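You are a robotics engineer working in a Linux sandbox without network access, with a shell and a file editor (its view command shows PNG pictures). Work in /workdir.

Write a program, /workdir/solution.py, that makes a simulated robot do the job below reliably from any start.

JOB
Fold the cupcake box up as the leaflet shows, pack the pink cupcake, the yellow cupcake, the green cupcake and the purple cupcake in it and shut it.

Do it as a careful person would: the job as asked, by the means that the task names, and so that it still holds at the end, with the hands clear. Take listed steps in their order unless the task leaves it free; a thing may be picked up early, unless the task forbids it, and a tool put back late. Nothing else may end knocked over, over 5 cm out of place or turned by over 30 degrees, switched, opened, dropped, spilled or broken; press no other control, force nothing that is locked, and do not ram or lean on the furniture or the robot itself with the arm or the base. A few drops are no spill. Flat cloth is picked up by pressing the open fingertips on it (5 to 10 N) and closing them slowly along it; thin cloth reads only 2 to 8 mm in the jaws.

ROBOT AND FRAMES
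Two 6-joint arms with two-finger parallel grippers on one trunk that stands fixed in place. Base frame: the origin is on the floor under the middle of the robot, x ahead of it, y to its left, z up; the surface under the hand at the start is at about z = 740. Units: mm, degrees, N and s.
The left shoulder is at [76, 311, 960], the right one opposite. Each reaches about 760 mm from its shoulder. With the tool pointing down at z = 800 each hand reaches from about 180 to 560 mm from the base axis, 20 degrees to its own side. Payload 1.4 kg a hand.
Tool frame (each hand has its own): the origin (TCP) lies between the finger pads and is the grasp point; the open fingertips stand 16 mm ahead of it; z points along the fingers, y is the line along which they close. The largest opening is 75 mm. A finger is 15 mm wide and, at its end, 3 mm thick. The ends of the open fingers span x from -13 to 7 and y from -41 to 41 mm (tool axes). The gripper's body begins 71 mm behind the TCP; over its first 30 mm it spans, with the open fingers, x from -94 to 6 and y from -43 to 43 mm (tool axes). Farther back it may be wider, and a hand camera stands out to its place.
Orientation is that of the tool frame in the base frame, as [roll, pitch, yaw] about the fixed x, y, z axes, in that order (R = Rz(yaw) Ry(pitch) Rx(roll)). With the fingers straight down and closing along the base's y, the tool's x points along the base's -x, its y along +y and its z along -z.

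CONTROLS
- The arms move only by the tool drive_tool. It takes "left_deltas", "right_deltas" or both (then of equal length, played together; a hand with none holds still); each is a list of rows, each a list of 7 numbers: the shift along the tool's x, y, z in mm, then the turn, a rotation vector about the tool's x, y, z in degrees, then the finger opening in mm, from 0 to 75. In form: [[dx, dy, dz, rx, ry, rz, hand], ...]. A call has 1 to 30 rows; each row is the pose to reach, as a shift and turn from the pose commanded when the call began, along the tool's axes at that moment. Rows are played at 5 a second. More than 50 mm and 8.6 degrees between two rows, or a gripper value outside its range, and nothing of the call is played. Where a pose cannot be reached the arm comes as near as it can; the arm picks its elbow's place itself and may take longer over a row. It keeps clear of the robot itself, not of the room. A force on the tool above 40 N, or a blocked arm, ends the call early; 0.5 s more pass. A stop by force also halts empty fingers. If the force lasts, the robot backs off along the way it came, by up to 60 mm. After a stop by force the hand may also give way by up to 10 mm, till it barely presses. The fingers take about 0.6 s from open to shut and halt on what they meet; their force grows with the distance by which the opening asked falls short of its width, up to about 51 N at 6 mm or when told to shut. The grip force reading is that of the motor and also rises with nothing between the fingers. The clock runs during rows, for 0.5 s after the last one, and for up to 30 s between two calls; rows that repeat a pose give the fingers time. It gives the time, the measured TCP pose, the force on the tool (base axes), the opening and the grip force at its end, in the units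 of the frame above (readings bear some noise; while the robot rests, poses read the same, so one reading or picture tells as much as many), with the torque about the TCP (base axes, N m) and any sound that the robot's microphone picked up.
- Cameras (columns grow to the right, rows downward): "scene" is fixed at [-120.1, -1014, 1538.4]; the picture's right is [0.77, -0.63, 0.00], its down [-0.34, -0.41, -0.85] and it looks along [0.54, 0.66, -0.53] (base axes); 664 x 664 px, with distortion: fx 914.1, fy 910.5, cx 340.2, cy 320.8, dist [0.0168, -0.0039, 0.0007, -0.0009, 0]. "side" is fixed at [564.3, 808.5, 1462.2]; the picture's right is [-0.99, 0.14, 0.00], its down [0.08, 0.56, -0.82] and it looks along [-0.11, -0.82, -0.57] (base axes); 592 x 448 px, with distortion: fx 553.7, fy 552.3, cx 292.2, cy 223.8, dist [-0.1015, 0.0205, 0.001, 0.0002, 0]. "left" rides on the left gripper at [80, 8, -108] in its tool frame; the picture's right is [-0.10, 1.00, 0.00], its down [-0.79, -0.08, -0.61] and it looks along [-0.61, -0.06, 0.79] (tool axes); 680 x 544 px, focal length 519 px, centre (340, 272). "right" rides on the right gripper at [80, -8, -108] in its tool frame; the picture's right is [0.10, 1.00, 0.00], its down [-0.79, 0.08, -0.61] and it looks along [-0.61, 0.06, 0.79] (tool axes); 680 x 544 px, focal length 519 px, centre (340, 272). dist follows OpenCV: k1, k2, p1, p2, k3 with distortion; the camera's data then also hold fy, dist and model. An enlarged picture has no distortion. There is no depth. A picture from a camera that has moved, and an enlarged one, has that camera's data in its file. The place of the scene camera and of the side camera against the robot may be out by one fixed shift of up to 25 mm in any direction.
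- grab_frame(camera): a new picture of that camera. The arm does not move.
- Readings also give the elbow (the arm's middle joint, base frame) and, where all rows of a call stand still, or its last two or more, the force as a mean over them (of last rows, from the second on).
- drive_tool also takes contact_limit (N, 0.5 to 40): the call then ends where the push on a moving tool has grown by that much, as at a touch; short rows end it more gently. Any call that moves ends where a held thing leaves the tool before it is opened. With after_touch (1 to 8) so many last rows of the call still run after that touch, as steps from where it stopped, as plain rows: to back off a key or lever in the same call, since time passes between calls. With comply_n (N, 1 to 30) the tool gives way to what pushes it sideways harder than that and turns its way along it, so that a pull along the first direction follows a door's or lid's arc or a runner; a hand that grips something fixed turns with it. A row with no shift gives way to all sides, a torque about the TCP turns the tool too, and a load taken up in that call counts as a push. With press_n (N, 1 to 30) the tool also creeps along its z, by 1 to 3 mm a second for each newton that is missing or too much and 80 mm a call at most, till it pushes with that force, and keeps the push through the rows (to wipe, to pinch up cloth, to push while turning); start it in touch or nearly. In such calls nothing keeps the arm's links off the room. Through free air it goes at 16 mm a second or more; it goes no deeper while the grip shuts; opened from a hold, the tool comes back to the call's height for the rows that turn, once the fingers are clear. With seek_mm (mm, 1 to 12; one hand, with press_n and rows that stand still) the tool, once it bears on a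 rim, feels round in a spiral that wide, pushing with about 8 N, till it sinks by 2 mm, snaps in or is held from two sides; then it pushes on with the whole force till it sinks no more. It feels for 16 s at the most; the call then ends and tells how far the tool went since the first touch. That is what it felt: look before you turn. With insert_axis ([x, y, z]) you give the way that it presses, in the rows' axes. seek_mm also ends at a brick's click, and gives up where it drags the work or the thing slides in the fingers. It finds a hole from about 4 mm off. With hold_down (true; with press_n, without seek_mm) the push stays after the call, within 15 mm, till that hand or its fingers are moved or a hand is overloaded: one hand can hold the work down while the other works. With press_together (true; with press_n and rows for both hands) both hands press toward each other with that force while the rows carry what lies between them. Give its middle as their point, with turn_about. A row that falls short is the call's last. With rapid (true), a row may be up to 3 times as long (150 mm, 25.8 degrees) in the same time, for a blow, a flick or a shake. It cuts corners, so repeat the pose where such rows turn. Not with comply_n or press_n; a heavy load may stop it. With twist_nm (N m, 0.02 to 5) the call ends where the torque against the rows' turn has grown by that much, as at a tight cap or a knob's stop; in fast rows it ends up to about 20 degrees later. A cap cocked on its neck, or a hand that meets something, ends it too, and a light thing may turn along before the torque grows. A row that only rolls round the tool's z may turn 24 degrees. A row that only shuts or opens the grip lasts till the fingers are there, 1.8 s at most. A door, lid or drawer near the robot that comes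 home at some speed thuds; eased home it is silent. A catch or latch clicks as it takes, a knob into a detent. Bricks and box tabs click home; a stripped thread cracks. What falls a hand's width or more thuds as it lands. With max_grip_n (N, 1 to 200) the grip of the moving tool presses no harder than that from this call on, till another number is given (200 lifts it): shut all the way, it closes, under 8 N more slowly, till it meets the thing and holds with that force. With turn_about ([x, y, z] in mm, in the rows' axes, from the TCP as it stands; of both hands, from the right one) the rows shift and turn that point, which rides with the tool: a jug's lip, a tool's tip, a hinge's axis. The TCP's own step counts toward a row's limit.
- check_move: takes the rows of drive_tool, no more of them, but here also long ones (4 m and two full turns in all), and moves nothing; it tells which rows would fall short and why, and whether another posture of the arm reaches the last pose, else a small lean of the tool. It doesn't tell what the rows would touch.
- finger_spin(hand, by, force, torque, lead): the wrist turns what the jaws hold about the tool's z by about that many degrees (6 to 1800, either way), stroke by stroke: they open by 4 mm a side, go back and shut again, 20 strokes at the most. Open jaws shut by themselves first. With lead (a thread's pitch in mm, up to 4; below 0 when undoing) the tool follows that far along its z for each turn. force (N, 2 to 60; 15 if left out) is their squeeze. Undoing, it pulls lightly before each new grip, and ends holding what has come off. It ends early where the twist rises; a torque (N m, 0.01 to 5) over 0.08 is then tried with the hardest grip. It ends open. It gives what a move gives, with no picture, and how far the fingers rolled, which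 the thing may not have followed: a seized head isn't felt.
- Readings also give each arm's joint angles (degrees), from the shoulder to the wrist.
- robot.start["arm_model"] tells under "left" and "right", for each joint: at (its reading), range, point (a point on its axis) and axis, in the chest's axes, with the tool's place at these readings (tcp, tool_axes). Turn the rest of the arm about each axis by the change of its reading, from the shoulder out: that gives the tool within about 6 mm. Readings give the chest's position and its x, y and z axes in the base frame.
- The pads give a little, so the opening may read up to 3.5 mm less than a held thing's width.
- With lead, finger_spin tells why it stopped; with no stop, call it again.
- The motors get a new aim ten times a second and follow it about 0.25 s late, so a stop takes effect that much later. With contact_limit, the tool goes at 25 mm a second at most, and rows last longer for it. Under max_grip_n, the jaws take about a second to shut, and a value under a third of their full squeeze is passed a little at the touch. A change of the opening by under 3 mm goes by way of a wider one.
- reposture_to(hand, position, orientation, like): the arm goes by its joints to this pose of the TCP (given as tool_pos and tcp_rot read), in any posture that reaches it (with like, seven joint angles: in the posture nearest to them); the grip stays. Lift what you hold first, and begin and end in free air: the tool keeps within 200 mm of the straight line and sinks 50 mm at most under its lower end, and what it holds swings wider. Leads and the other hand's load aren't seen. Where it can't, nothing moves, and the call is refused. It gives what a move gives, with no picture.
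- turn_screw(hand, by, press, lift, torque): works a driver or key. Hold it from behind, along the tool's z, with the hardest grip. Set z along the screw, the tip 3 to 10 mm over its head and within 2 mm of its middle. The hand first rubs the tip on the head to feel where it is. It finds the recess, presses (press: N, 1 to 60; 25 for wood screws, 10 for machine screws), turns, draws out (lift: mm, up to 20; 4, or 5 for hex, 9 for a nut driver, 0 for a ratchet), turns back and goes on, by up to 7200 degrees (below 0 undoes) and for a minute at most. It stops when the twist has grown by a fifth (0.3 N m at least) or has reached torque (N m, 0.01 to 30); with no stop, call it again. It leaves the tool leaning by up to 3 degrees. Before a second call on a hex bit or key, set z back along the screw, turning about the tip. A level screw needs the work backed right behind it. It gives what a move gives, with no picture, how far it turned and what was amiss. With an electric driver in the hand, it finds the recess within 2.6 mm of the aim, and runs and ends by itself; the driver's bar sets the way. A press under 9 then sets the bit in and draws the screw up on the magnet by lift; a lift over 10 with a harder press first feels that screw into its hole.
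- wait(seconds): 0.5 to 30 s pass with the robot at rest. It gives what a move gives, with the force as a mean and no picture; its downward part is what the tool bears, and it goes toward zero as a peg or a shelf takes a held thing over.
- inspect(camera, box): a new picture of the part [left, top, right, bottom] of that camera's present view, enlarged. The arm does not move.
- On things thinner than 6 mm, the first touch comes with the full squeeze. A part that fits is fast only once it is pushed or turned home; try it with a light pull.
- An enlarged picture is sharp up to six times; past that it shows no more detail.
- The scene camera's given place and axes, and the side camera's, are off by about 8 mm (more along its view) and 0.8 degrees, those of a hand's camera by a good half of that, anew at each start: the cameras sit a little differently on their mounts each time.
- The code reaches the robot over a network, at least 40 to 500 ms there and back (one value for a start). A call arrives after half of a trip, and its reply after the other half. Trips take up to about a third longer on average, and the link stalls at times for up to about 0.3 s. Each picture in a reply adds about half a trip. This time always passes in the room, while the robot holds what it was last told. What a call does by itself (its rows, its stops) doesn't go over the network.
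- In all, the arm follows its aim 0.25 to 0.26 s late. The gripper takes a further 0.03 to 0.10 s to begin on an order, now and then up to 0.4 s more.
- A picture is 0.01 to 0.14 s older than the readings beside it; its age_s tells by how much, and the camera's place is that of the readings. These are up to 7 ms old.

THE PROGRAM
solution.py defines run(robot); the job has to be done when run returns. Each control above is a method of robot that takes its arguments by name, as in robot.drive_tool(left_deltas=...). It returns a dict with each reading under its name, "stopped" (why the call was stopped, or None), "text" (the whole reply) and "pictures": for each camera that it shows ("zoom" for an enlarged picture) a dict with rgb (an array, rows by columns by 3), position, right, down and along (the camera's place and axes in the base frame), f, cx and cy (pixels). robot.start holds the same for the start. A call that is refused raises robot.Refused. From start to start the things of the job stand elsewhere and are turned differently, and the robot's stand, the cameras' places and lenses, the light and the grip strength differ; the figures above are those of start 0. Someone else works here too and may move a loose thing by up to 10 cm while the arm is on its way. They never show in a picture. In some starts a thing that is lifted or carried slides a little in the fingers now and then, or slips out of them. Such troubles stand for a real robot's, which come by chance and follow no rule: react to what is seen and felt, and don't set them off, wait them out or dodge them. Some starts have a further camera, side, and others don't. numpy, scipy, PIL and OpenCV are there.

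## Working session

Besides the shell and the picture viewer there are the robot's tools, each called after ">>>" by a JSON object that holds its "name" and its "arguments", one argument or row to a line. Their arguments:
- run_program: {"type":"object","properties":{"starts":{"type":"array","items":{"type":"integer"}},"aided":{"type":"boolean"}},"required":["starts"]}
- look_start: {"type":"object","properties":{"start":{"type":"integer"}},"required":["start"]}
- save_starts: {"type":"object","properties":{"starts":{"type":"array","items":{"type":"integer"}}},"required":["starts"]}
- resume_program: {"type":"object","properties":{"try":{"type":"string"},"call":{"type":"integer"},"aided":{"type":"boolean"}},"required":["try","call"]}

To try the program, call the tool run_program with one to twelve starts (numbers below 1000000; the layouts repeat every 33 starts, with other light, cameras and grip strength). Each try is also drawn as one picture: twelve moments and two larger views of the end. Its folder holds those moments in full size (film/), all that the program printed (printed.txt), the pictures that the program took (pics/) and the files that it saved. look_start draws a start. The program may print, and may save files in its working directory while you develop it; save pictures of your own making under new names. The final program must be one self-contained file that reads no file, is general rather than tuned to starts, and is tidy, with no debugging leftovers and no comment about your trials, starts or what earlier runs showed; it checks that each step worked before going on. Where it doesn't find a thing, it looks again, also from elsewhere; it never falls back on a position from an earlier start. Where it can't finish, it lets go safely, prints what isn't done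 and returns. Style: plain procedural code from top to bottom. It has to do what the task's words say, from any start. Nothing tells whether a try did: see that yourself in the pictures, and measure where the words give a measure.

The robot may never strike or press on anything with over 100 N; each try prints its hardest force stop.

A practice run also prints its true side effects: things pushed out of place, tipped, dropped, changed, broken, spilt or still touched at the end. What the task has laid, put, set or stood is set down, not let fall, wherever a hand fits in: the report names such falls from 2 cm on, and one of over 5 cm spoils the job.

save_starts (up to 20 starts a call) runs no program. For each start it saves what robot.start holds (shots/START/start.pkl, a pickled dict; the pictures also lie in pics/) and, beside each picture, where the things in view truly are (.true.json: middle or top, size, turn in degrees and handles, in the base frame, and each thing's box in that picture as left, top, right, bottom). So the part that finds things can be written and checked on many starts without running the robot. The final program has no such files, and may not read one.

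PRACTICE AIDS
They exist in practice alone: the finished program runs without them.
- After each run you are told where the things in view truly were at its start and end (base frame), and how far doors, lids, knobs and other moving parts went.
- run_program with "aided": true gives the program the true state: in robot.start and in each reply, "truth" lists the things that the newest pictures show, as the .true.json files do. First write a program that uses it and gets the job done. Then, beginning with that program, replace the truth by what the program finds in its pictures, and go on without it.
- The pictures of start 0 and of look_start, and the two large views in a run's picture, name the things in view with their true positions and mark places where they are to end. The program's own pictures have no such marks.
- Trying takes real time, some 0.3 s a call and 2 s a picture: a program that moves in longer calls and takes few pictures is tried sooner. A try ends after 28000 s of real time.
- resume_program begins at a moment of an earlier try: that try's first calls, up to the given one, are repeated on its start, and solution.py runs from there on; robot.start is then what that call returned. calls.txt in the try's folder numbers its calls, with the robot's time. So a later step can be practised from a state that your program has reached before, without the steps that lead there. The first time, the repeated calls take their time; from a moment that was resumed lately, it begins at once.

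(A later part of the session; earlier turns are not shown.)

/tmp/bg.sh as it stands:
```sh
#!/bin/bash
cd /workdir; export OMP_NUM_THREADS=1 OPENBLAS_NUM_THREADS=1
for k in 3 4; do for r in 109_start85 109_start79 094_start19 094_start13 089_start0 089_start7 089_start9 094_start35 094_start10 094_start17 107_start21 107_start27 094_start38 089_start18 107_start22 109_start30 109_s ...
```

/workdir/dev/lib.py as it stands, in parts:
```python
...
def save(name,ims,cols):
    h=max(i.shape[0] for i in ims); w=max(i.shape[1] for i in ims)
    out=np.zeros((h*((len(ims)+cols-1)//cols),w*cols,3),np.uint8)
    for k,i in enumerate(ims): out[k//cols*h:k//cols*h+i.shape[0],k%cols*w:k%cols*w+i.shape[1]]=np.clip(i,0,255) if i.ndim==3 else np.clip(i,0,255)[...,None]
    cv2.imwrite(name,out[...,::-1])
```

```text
truly, parts that move: cupcake box right front ear turns from 90 (shut) to 0 (open) degrees: -0 at the start, -25.1 to 153.5 on the way, 89.6 at the end; cupcake box right side turns from 90 (shut) to 0 (open) degrees: -0 at the start, -0.1 to 147.1 on the way, 91.4 at the end; cupcake box front wall turns from 90 (shut) to 0 (open) degrees: -0 at the start, -4.3 to 90.5 on the way, 89.5 at the end; cupcake box wall top turns from 90 (shut) to 0 (open) degrees: -0 at the start, -0.2 to 96.2 on the way, 88.1 at the end; cupcake box right back ear turns from 90 (shut) to 0 (open) degrees: 0 at the start, -25.4 to 152.9 on the way, 89.5 at the end; cupcake box inner wall turns from 90 (shut) to 0 (open) degrees: -0 at the start, -0.2 to 108.4 on the way, 91.2 at the end; cupcake box back wall turns from 90 (shut) to 0 (open) degrees: -0 at the start, -0.9 to 90.5 on the way, 87.8 at the end; cupcake box left front ear turns from 90 (shut) to 0 (open) degrees: -0 at the start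, -32.1 to 152.1 on the way, 89.6 at the end
Trying again: an arm was held up: stopped in row 23 (right hand): the arm was blocked (hand on something outside); the commanded pose is now the measured one
The box is folded, packed and shut.

start 151: the program ran to its end; ended at 2770 s after 1037 calls; force stops 0; side effects: none; picture: runs/113_start151/film.png
truly, at the start (base frame, mm): cupcake box middle [367.0, -119.0, 741.0], turned -167.0 degrees; pink cupcake middle [401.0, 106.0, 761.0], turned -45.0 degrees; cupcake box inside top [367.0, -121.0, 743.0], turned -167.0 degrees; yellow cupcake middle [296.0, 183.0, 761.0], turned -137.0 degrees; green cupcake middle [505.0, 77.0, 761.0], turned -40.0 degrees; purple cupcake middle [370.0, 189.0, 761.0], turned -112.0 degrees; cupcake box right side middle [266.0, -142.0, 741.0], turned to -0.0 degrees (shut 90.0, open 0.0); cupcake box right front ear middle [243.0, -37.0, 741.0], turned to -0.0 degrees (shut 90.0, open 0.0); cupcake box right back ear middle [290.0, -247.0, 741.0], turned to 0.0 degrees (shut 90.0, open 0.0); cupcake box front wall middle [343.0, -14.0, 741.0], turned to -0.0 degrees (shut 90.0, open 0.0); cupcake box back wall middle [391.0, -225.0, 741.0], turned to -0.0 degrees (shut 90.0, open 0.0); cupcake box inner wall middle [330.0, 44.0, 741.0], turned to -0.0 degrees (shut 90.0, open 0.0); cupcake box wall top middle [336.0, 16.0, 741.0], turned to -0.0 degrees (shut 90.0, open 0.0); cupcake box left side middle [467.0, -96.0, 741.0], turned to -0.0 degrees (shut 90.0, open 0.0); cupcake box left front ear middle [443.0, 9.0, 741.0], turned to -0.0 degrees (shut 90.0, open 0.0); cupcake box left back ear middle [491.0, -201.0, 741.0], turned to 0.0 degrees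 (shut 90.0, open 0.0)
truly, at the end (base frame, mm): cupcake box middle [361.0, -42.0, 741.0], turned 167.0 degrees; pink cupcake middle [382.0, -90.0, 764.0], turned -37.0 degrees; cupcake box inside top [360.0, -44.0, 743.0], turned 167.0 degrees; yellow cupcake middle [325.0, -75.0, 764.0], turned -20.0 degrees; green cupcake middle [401.0, -29.0, 764.0], turned 177.0 degrees; purple cupcake middle [335.0, -11.0, 764.0], turned -94.0 degrees; cupcake box right front ear middle [333.0, 45.0, 767.0], turned to 89.6 degrees (shut 90.0, open 0.0); cupcake box back wall middle [342.0, -123.0, 768.0], turned to 87.8 degrees (shut 90.0, open 0.0); cupcake box wall top middle [379.0, 34.0, 795.0], turned to 90.1 degrees (shut 90.0, open 0.0); cupcake box right back ear middle [298.0, -108.0, 767.0], turned to 89.5 degrees (shut 90.0, open 0.0); cupcake box left back ear middle [388.0, -129.0, 767.0], turned to 89.5 degrees (shut 90.0, open 0.0); cupcake box front wall middle [379.0, 38.0, 768.0], turned to 89.5 degrees (shut 90.0, open 0.0); cupcake box inner wall middle [378.0, 31.0, 768.0], turned to 89.2 degrees (shut 90.0, open 0.0); cupcake box lid middle [359.0, -49.0, 791.0], turned to 94.7 degrees (shut 90.0, open 0.0); cupcake box lid flap middle [377.0, 26.0, 766.0], turned to 85.1 degrees (shut 90.0, open 0.0); cupcake box right side middle [287.0, -25.0, 768.0], turned to 91.4 degrees (shut 90.0, open 0.0)
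truly, parts that move: cupcake box right side turns from 90 (shut) to 0 (open) degrees: -0 at the start, -0.1 to 161 on the way, 91.4 at the end; cupcake box right front ear turns from 90 (shut) to 0 (open) degrees: -0 at the start, -72.3 to 150.5 on the way, 89.6 at the end; cupcake box right back ear turns from 90 (shut) to 0 (open) degrees: 0 at the start, -72.6 to 148.2 on the way, 89.5 at the end; cupcake box front wall turns from 90 (shut) to 0 (open) degrees: -0 at the start, -2.6 to 90.5 on the way, 89.5 at the end; cupcake box back wall turns from 90 (shut) to 0 (open) degrees: -0 at the start, -0.1 to 90.5 on the way, 87.8 at the end; cupcake box inner wall turns from 90 (shut) to 0 (open) degrees: -0 at the start, -0.1 to 109 on the way, 89.2 at the end; cupcake box wall top turns from 90 (shut) to 0 (open) degrees: -0 at the start, -0.2 to 98.5 on the way, 90.1 at the end; cupcake box left side turns from 90 (shut) to 0 (open) degrees: -0 at the start, -0.1 to 154.8 on the way, 91.4 at the end
Trying again: an arm was held up: stopped in row 23 (right hand): the arm was blocked (hand on something outside); the commanded pose is now the measured one
The box is folded, packed and shut.
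```

View /workdir/runs/113_start149/film.png

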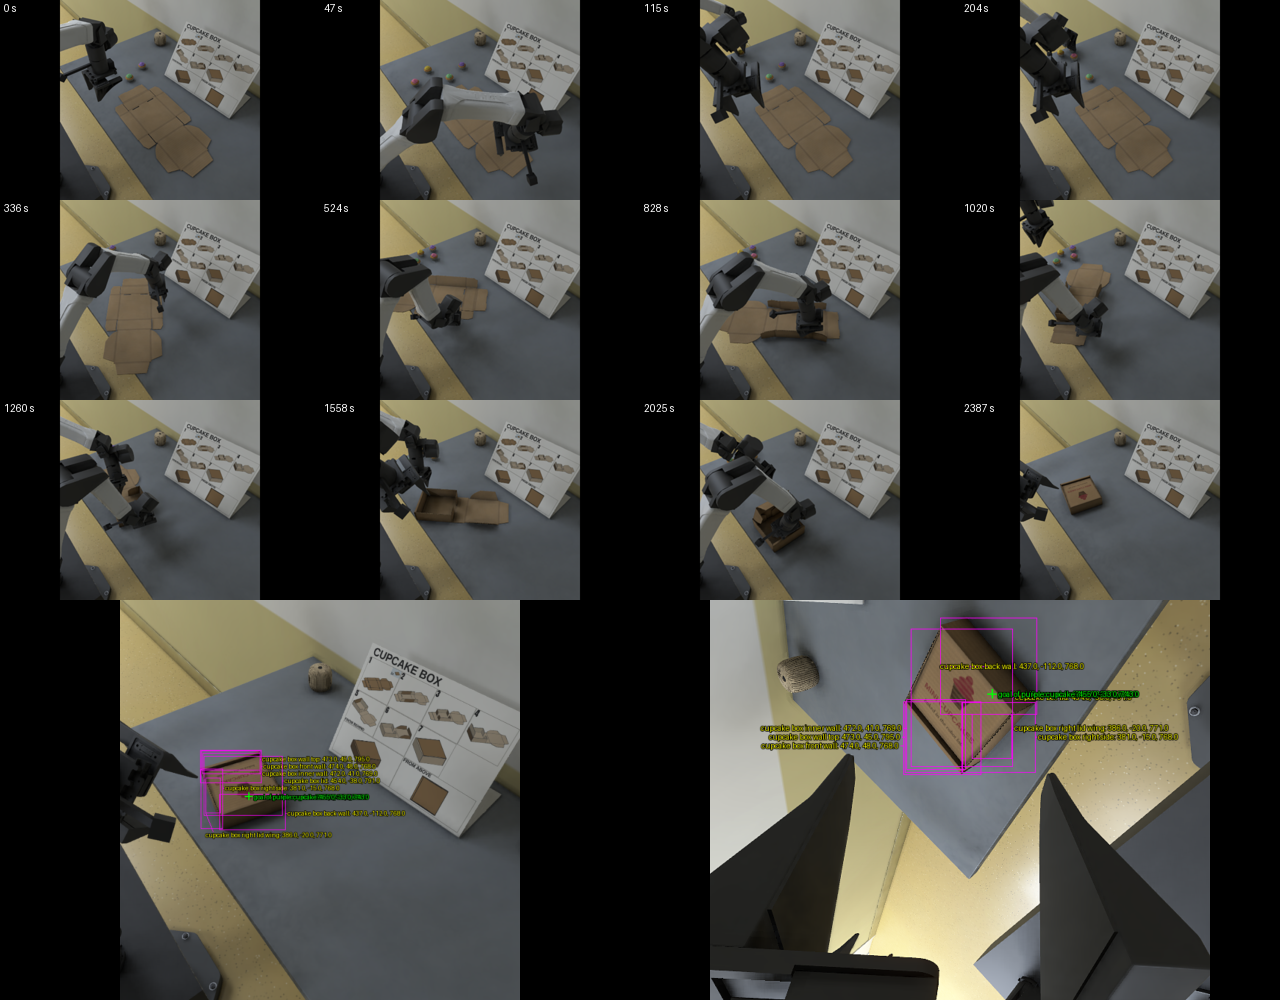

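View /workdir/runs/113_start132/film.png

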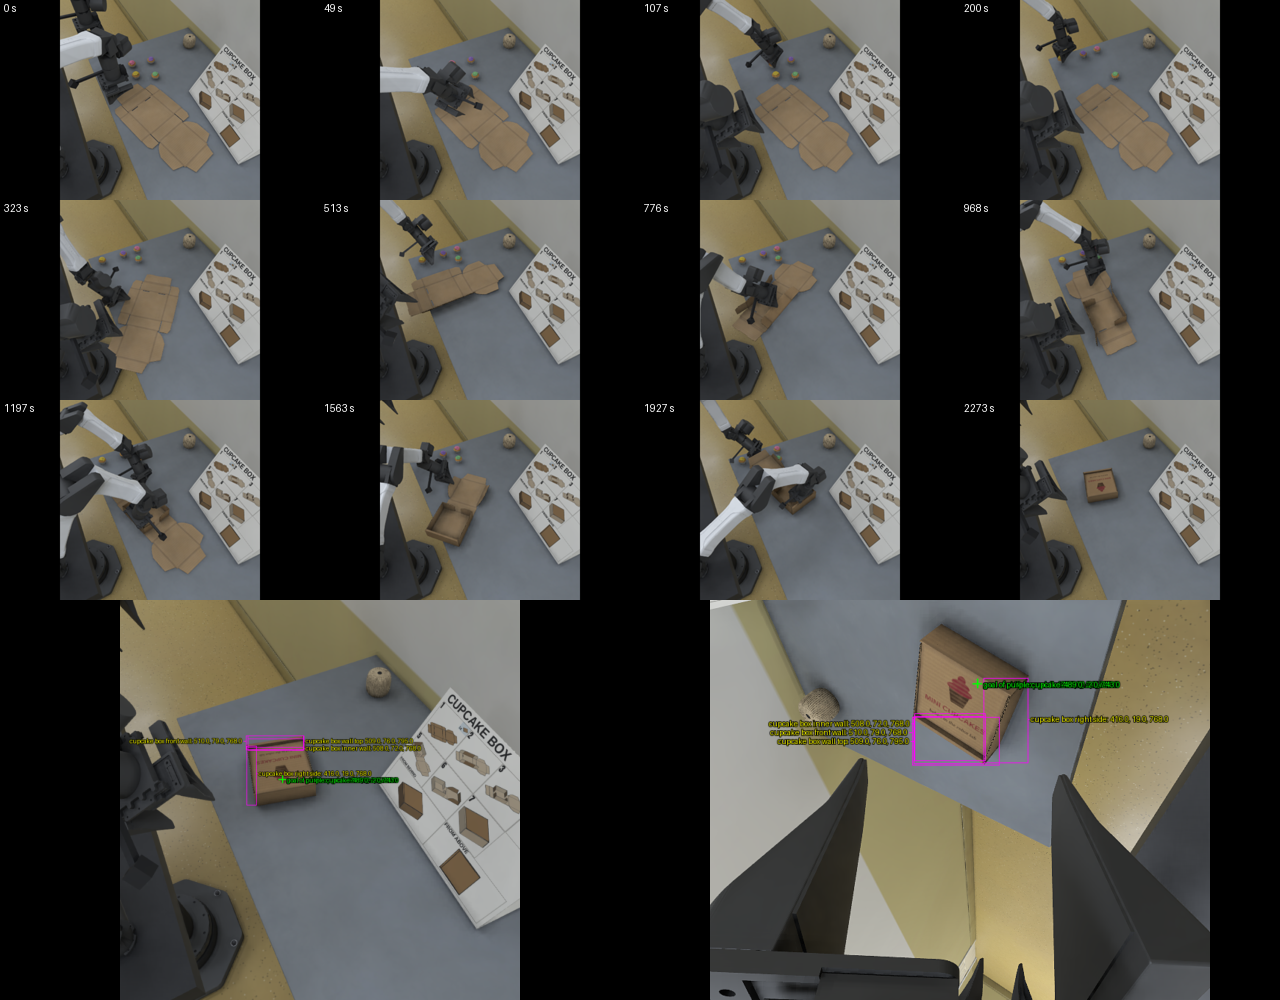

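```bash
cd /workdir; ls runs/113_start149 runs/113_start149/film; ls runs/113_start149/pics | tail -12; tail -5 runs/113_start149/calls.txt | cut -c1-200; df -h . | tail -1
```

```text
runs/113_start149:
calls.txt
film
film.png
pics
printed.txt
solution.py

runs/113_start149/film:
00_0s.png
01_47s.png
02_115s.png
03_204s.png
04_336s.png
05_524s.png
06_828s.png
07_1020s.png
08_1260s.png
09_1558s.png
10_2025s.png
11_2387s.png
968_left.json
968_left.png
969_zoom.json
969_zoom.png
976_zoom.json
976_zoom.png
977_right.json
977_right.png
978_left.json
978_left.png
979_zoom.json
979_zoom.png
908 2385.7 s drive_tool
909 2385.8 s inspect
910 2386.1 s grab_frame
911 2386.4 s grab_frame
912 2386.7 s inspect
/dev/vda        252G   54G   28G  66% /
```

```bash
cd /workdir && cat > /tmp/m.py <<'E'
import glob,os
from PIL import Image,ImageDraw
def num(p): return int(os.path.basename(p).split('_')[0])
S=[132,136,138,141,142,144,147,148,149,151]
M=Image.new('RGB',(5*320,3*300))
for i,s in enumerate(S):
    p=sorted(glob.glob('runs/113_start%d/pics/*_left.png'%s)+glob.glob('runs/113_start%d/pics/*_zoom.png'%s),key=num)
    z=[q for q in p if 'zoom' in q][-1]
    im=Image.open(z).convert('RGB'); im.thumbnail((320,300)); M.paste(im,(i%5*320,i//5*300)); ImageDraw.Draw(M).text((i%5*320+4,i//5*300+4),'%d %s'%(s,os.path.basename(z)),fill='yellow')
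z=sorted(glob.glob('runs/113_start149/pics/*_zoom.png'),key=num)[-9:-4]
for i,q in enumerate(z):
    im=Image.open(q).convert('RGB'); im.thumbnail((320,300)); M.paste(im,(i*320,600)); ImageDraw.Draw(M).text((i*320+4,604),'149 '+os.path.basename(q),fill='yellow')
M.save('/tmp/ends113.png')
E
python /tmp/m.py; cmp solution.py runs/113_start149/solution.py && echo same; for s in 149 151 142; do echo == $s; cat runs/113_start$s/printed.txt; done
```

```text
same
== 149
Trying again: an arm was held up: stopped in row 23 (right hand): the arm was blocked (hand on something outside); the commanded pose is now the measured one
The box is folded, packed and shut.
== 151
Trying again: an arm was held up: stopped in row 23 (right hand): the arm was blocked (hand on something outside); the commanded pose is now the measured one
The box is folded, packed and shut.
== 142
While looking round, an arm was held up: it fell short
While looking round, an arm was held up: it fell short
While looking round, an arm was held up: it fell short
The box is folded, packed and shut.
```

View /tmp/ends113.png

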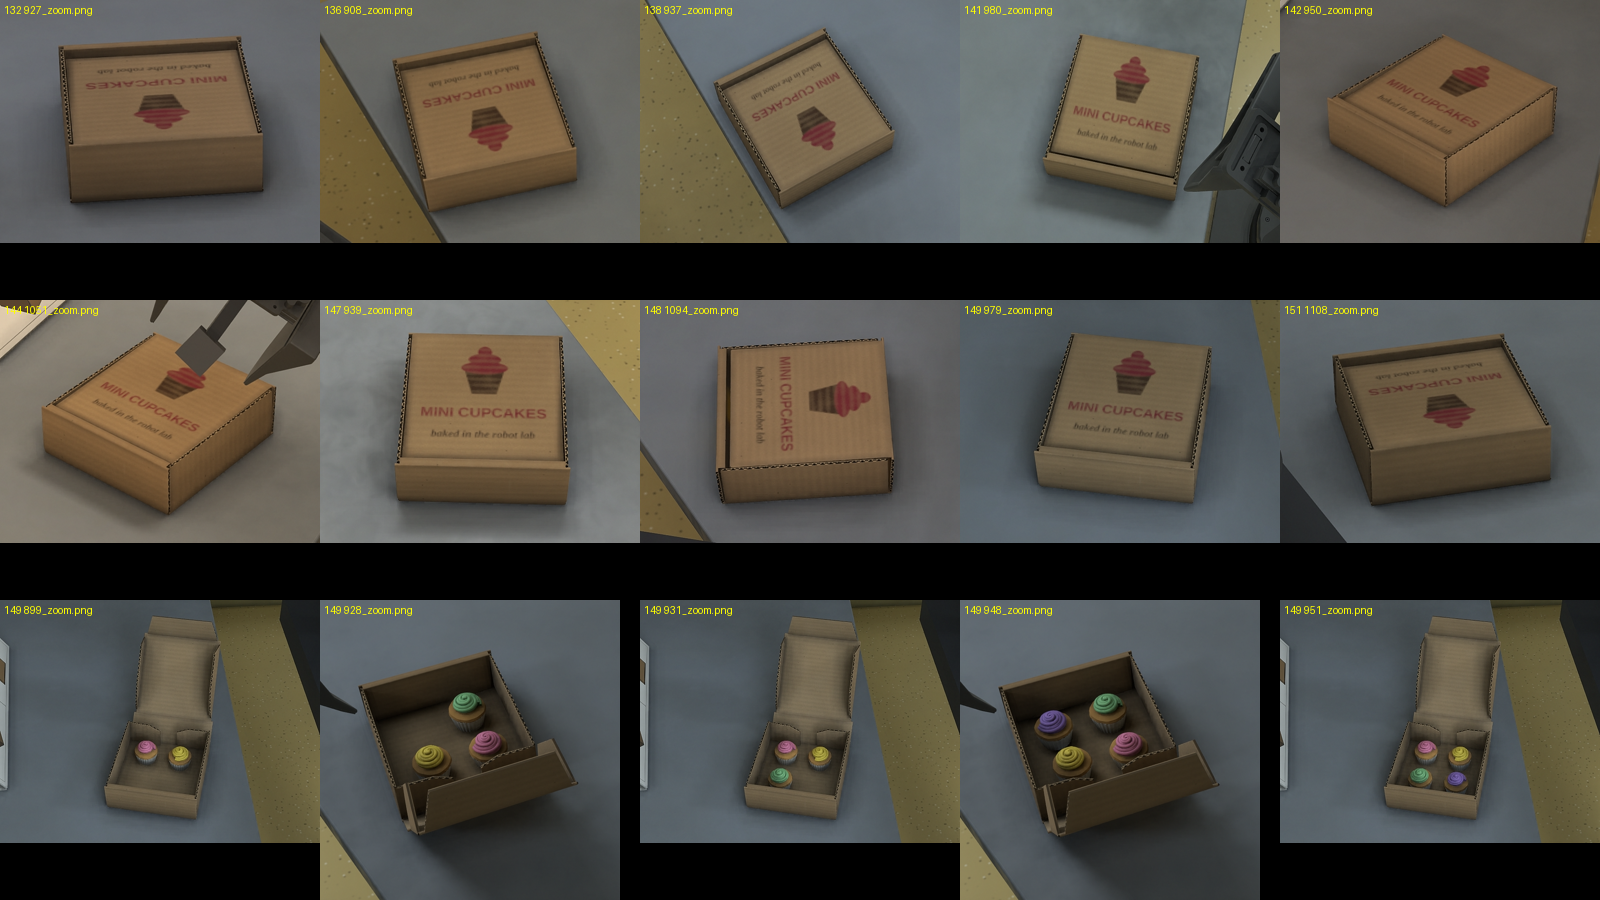

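```bash
cd /workdir && for s in 132 136 138 141 142 144 147 148 149 151; do cmp -s solution.py runs/113_start$s/solution.py || echo differs $s; done; grep -n -i -E "trial|earlier run|start [0-9]|debug|TODO|truth|pickle|np\.(load|save)|imwrite|imread|/tmp|/workdir" solution.py | head; grep -n "print(" solution.py | cut -c1-150; pgrep -fa "sim.py|bg.sh"
```

```text
2293:        trials = np.where(np.isin(CREASES, [name, "inner"] if name == "rim" else name), values[:, None], angles)
2294:        trials[0] = angles
2295:        frames = panel_frames(B, trials)
2300:        angles = trials[score.argmax()]
462:        print("The %s arm keeps its pose:" % hand, refusal)
1701:            print("While putting a cupcake back,", trouble)
1811:                    print("While looking round,", trouble)
1861:                print("While letting go,", trouble)
1870:            print("While clearing the hands,", trouble)
1882:            print("Trying again:", trouble)
2036:            print("The %s cupcake stays where it is:" % colour, trouble)
2394:            print("While looking,", trouble)
2431:            print("Stopped because %s. Not done: %s." % (trouble, "; ".join(what for what, _ in STAGES[i:])))
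2434:    print("The box is folded, packed and shut.")
```

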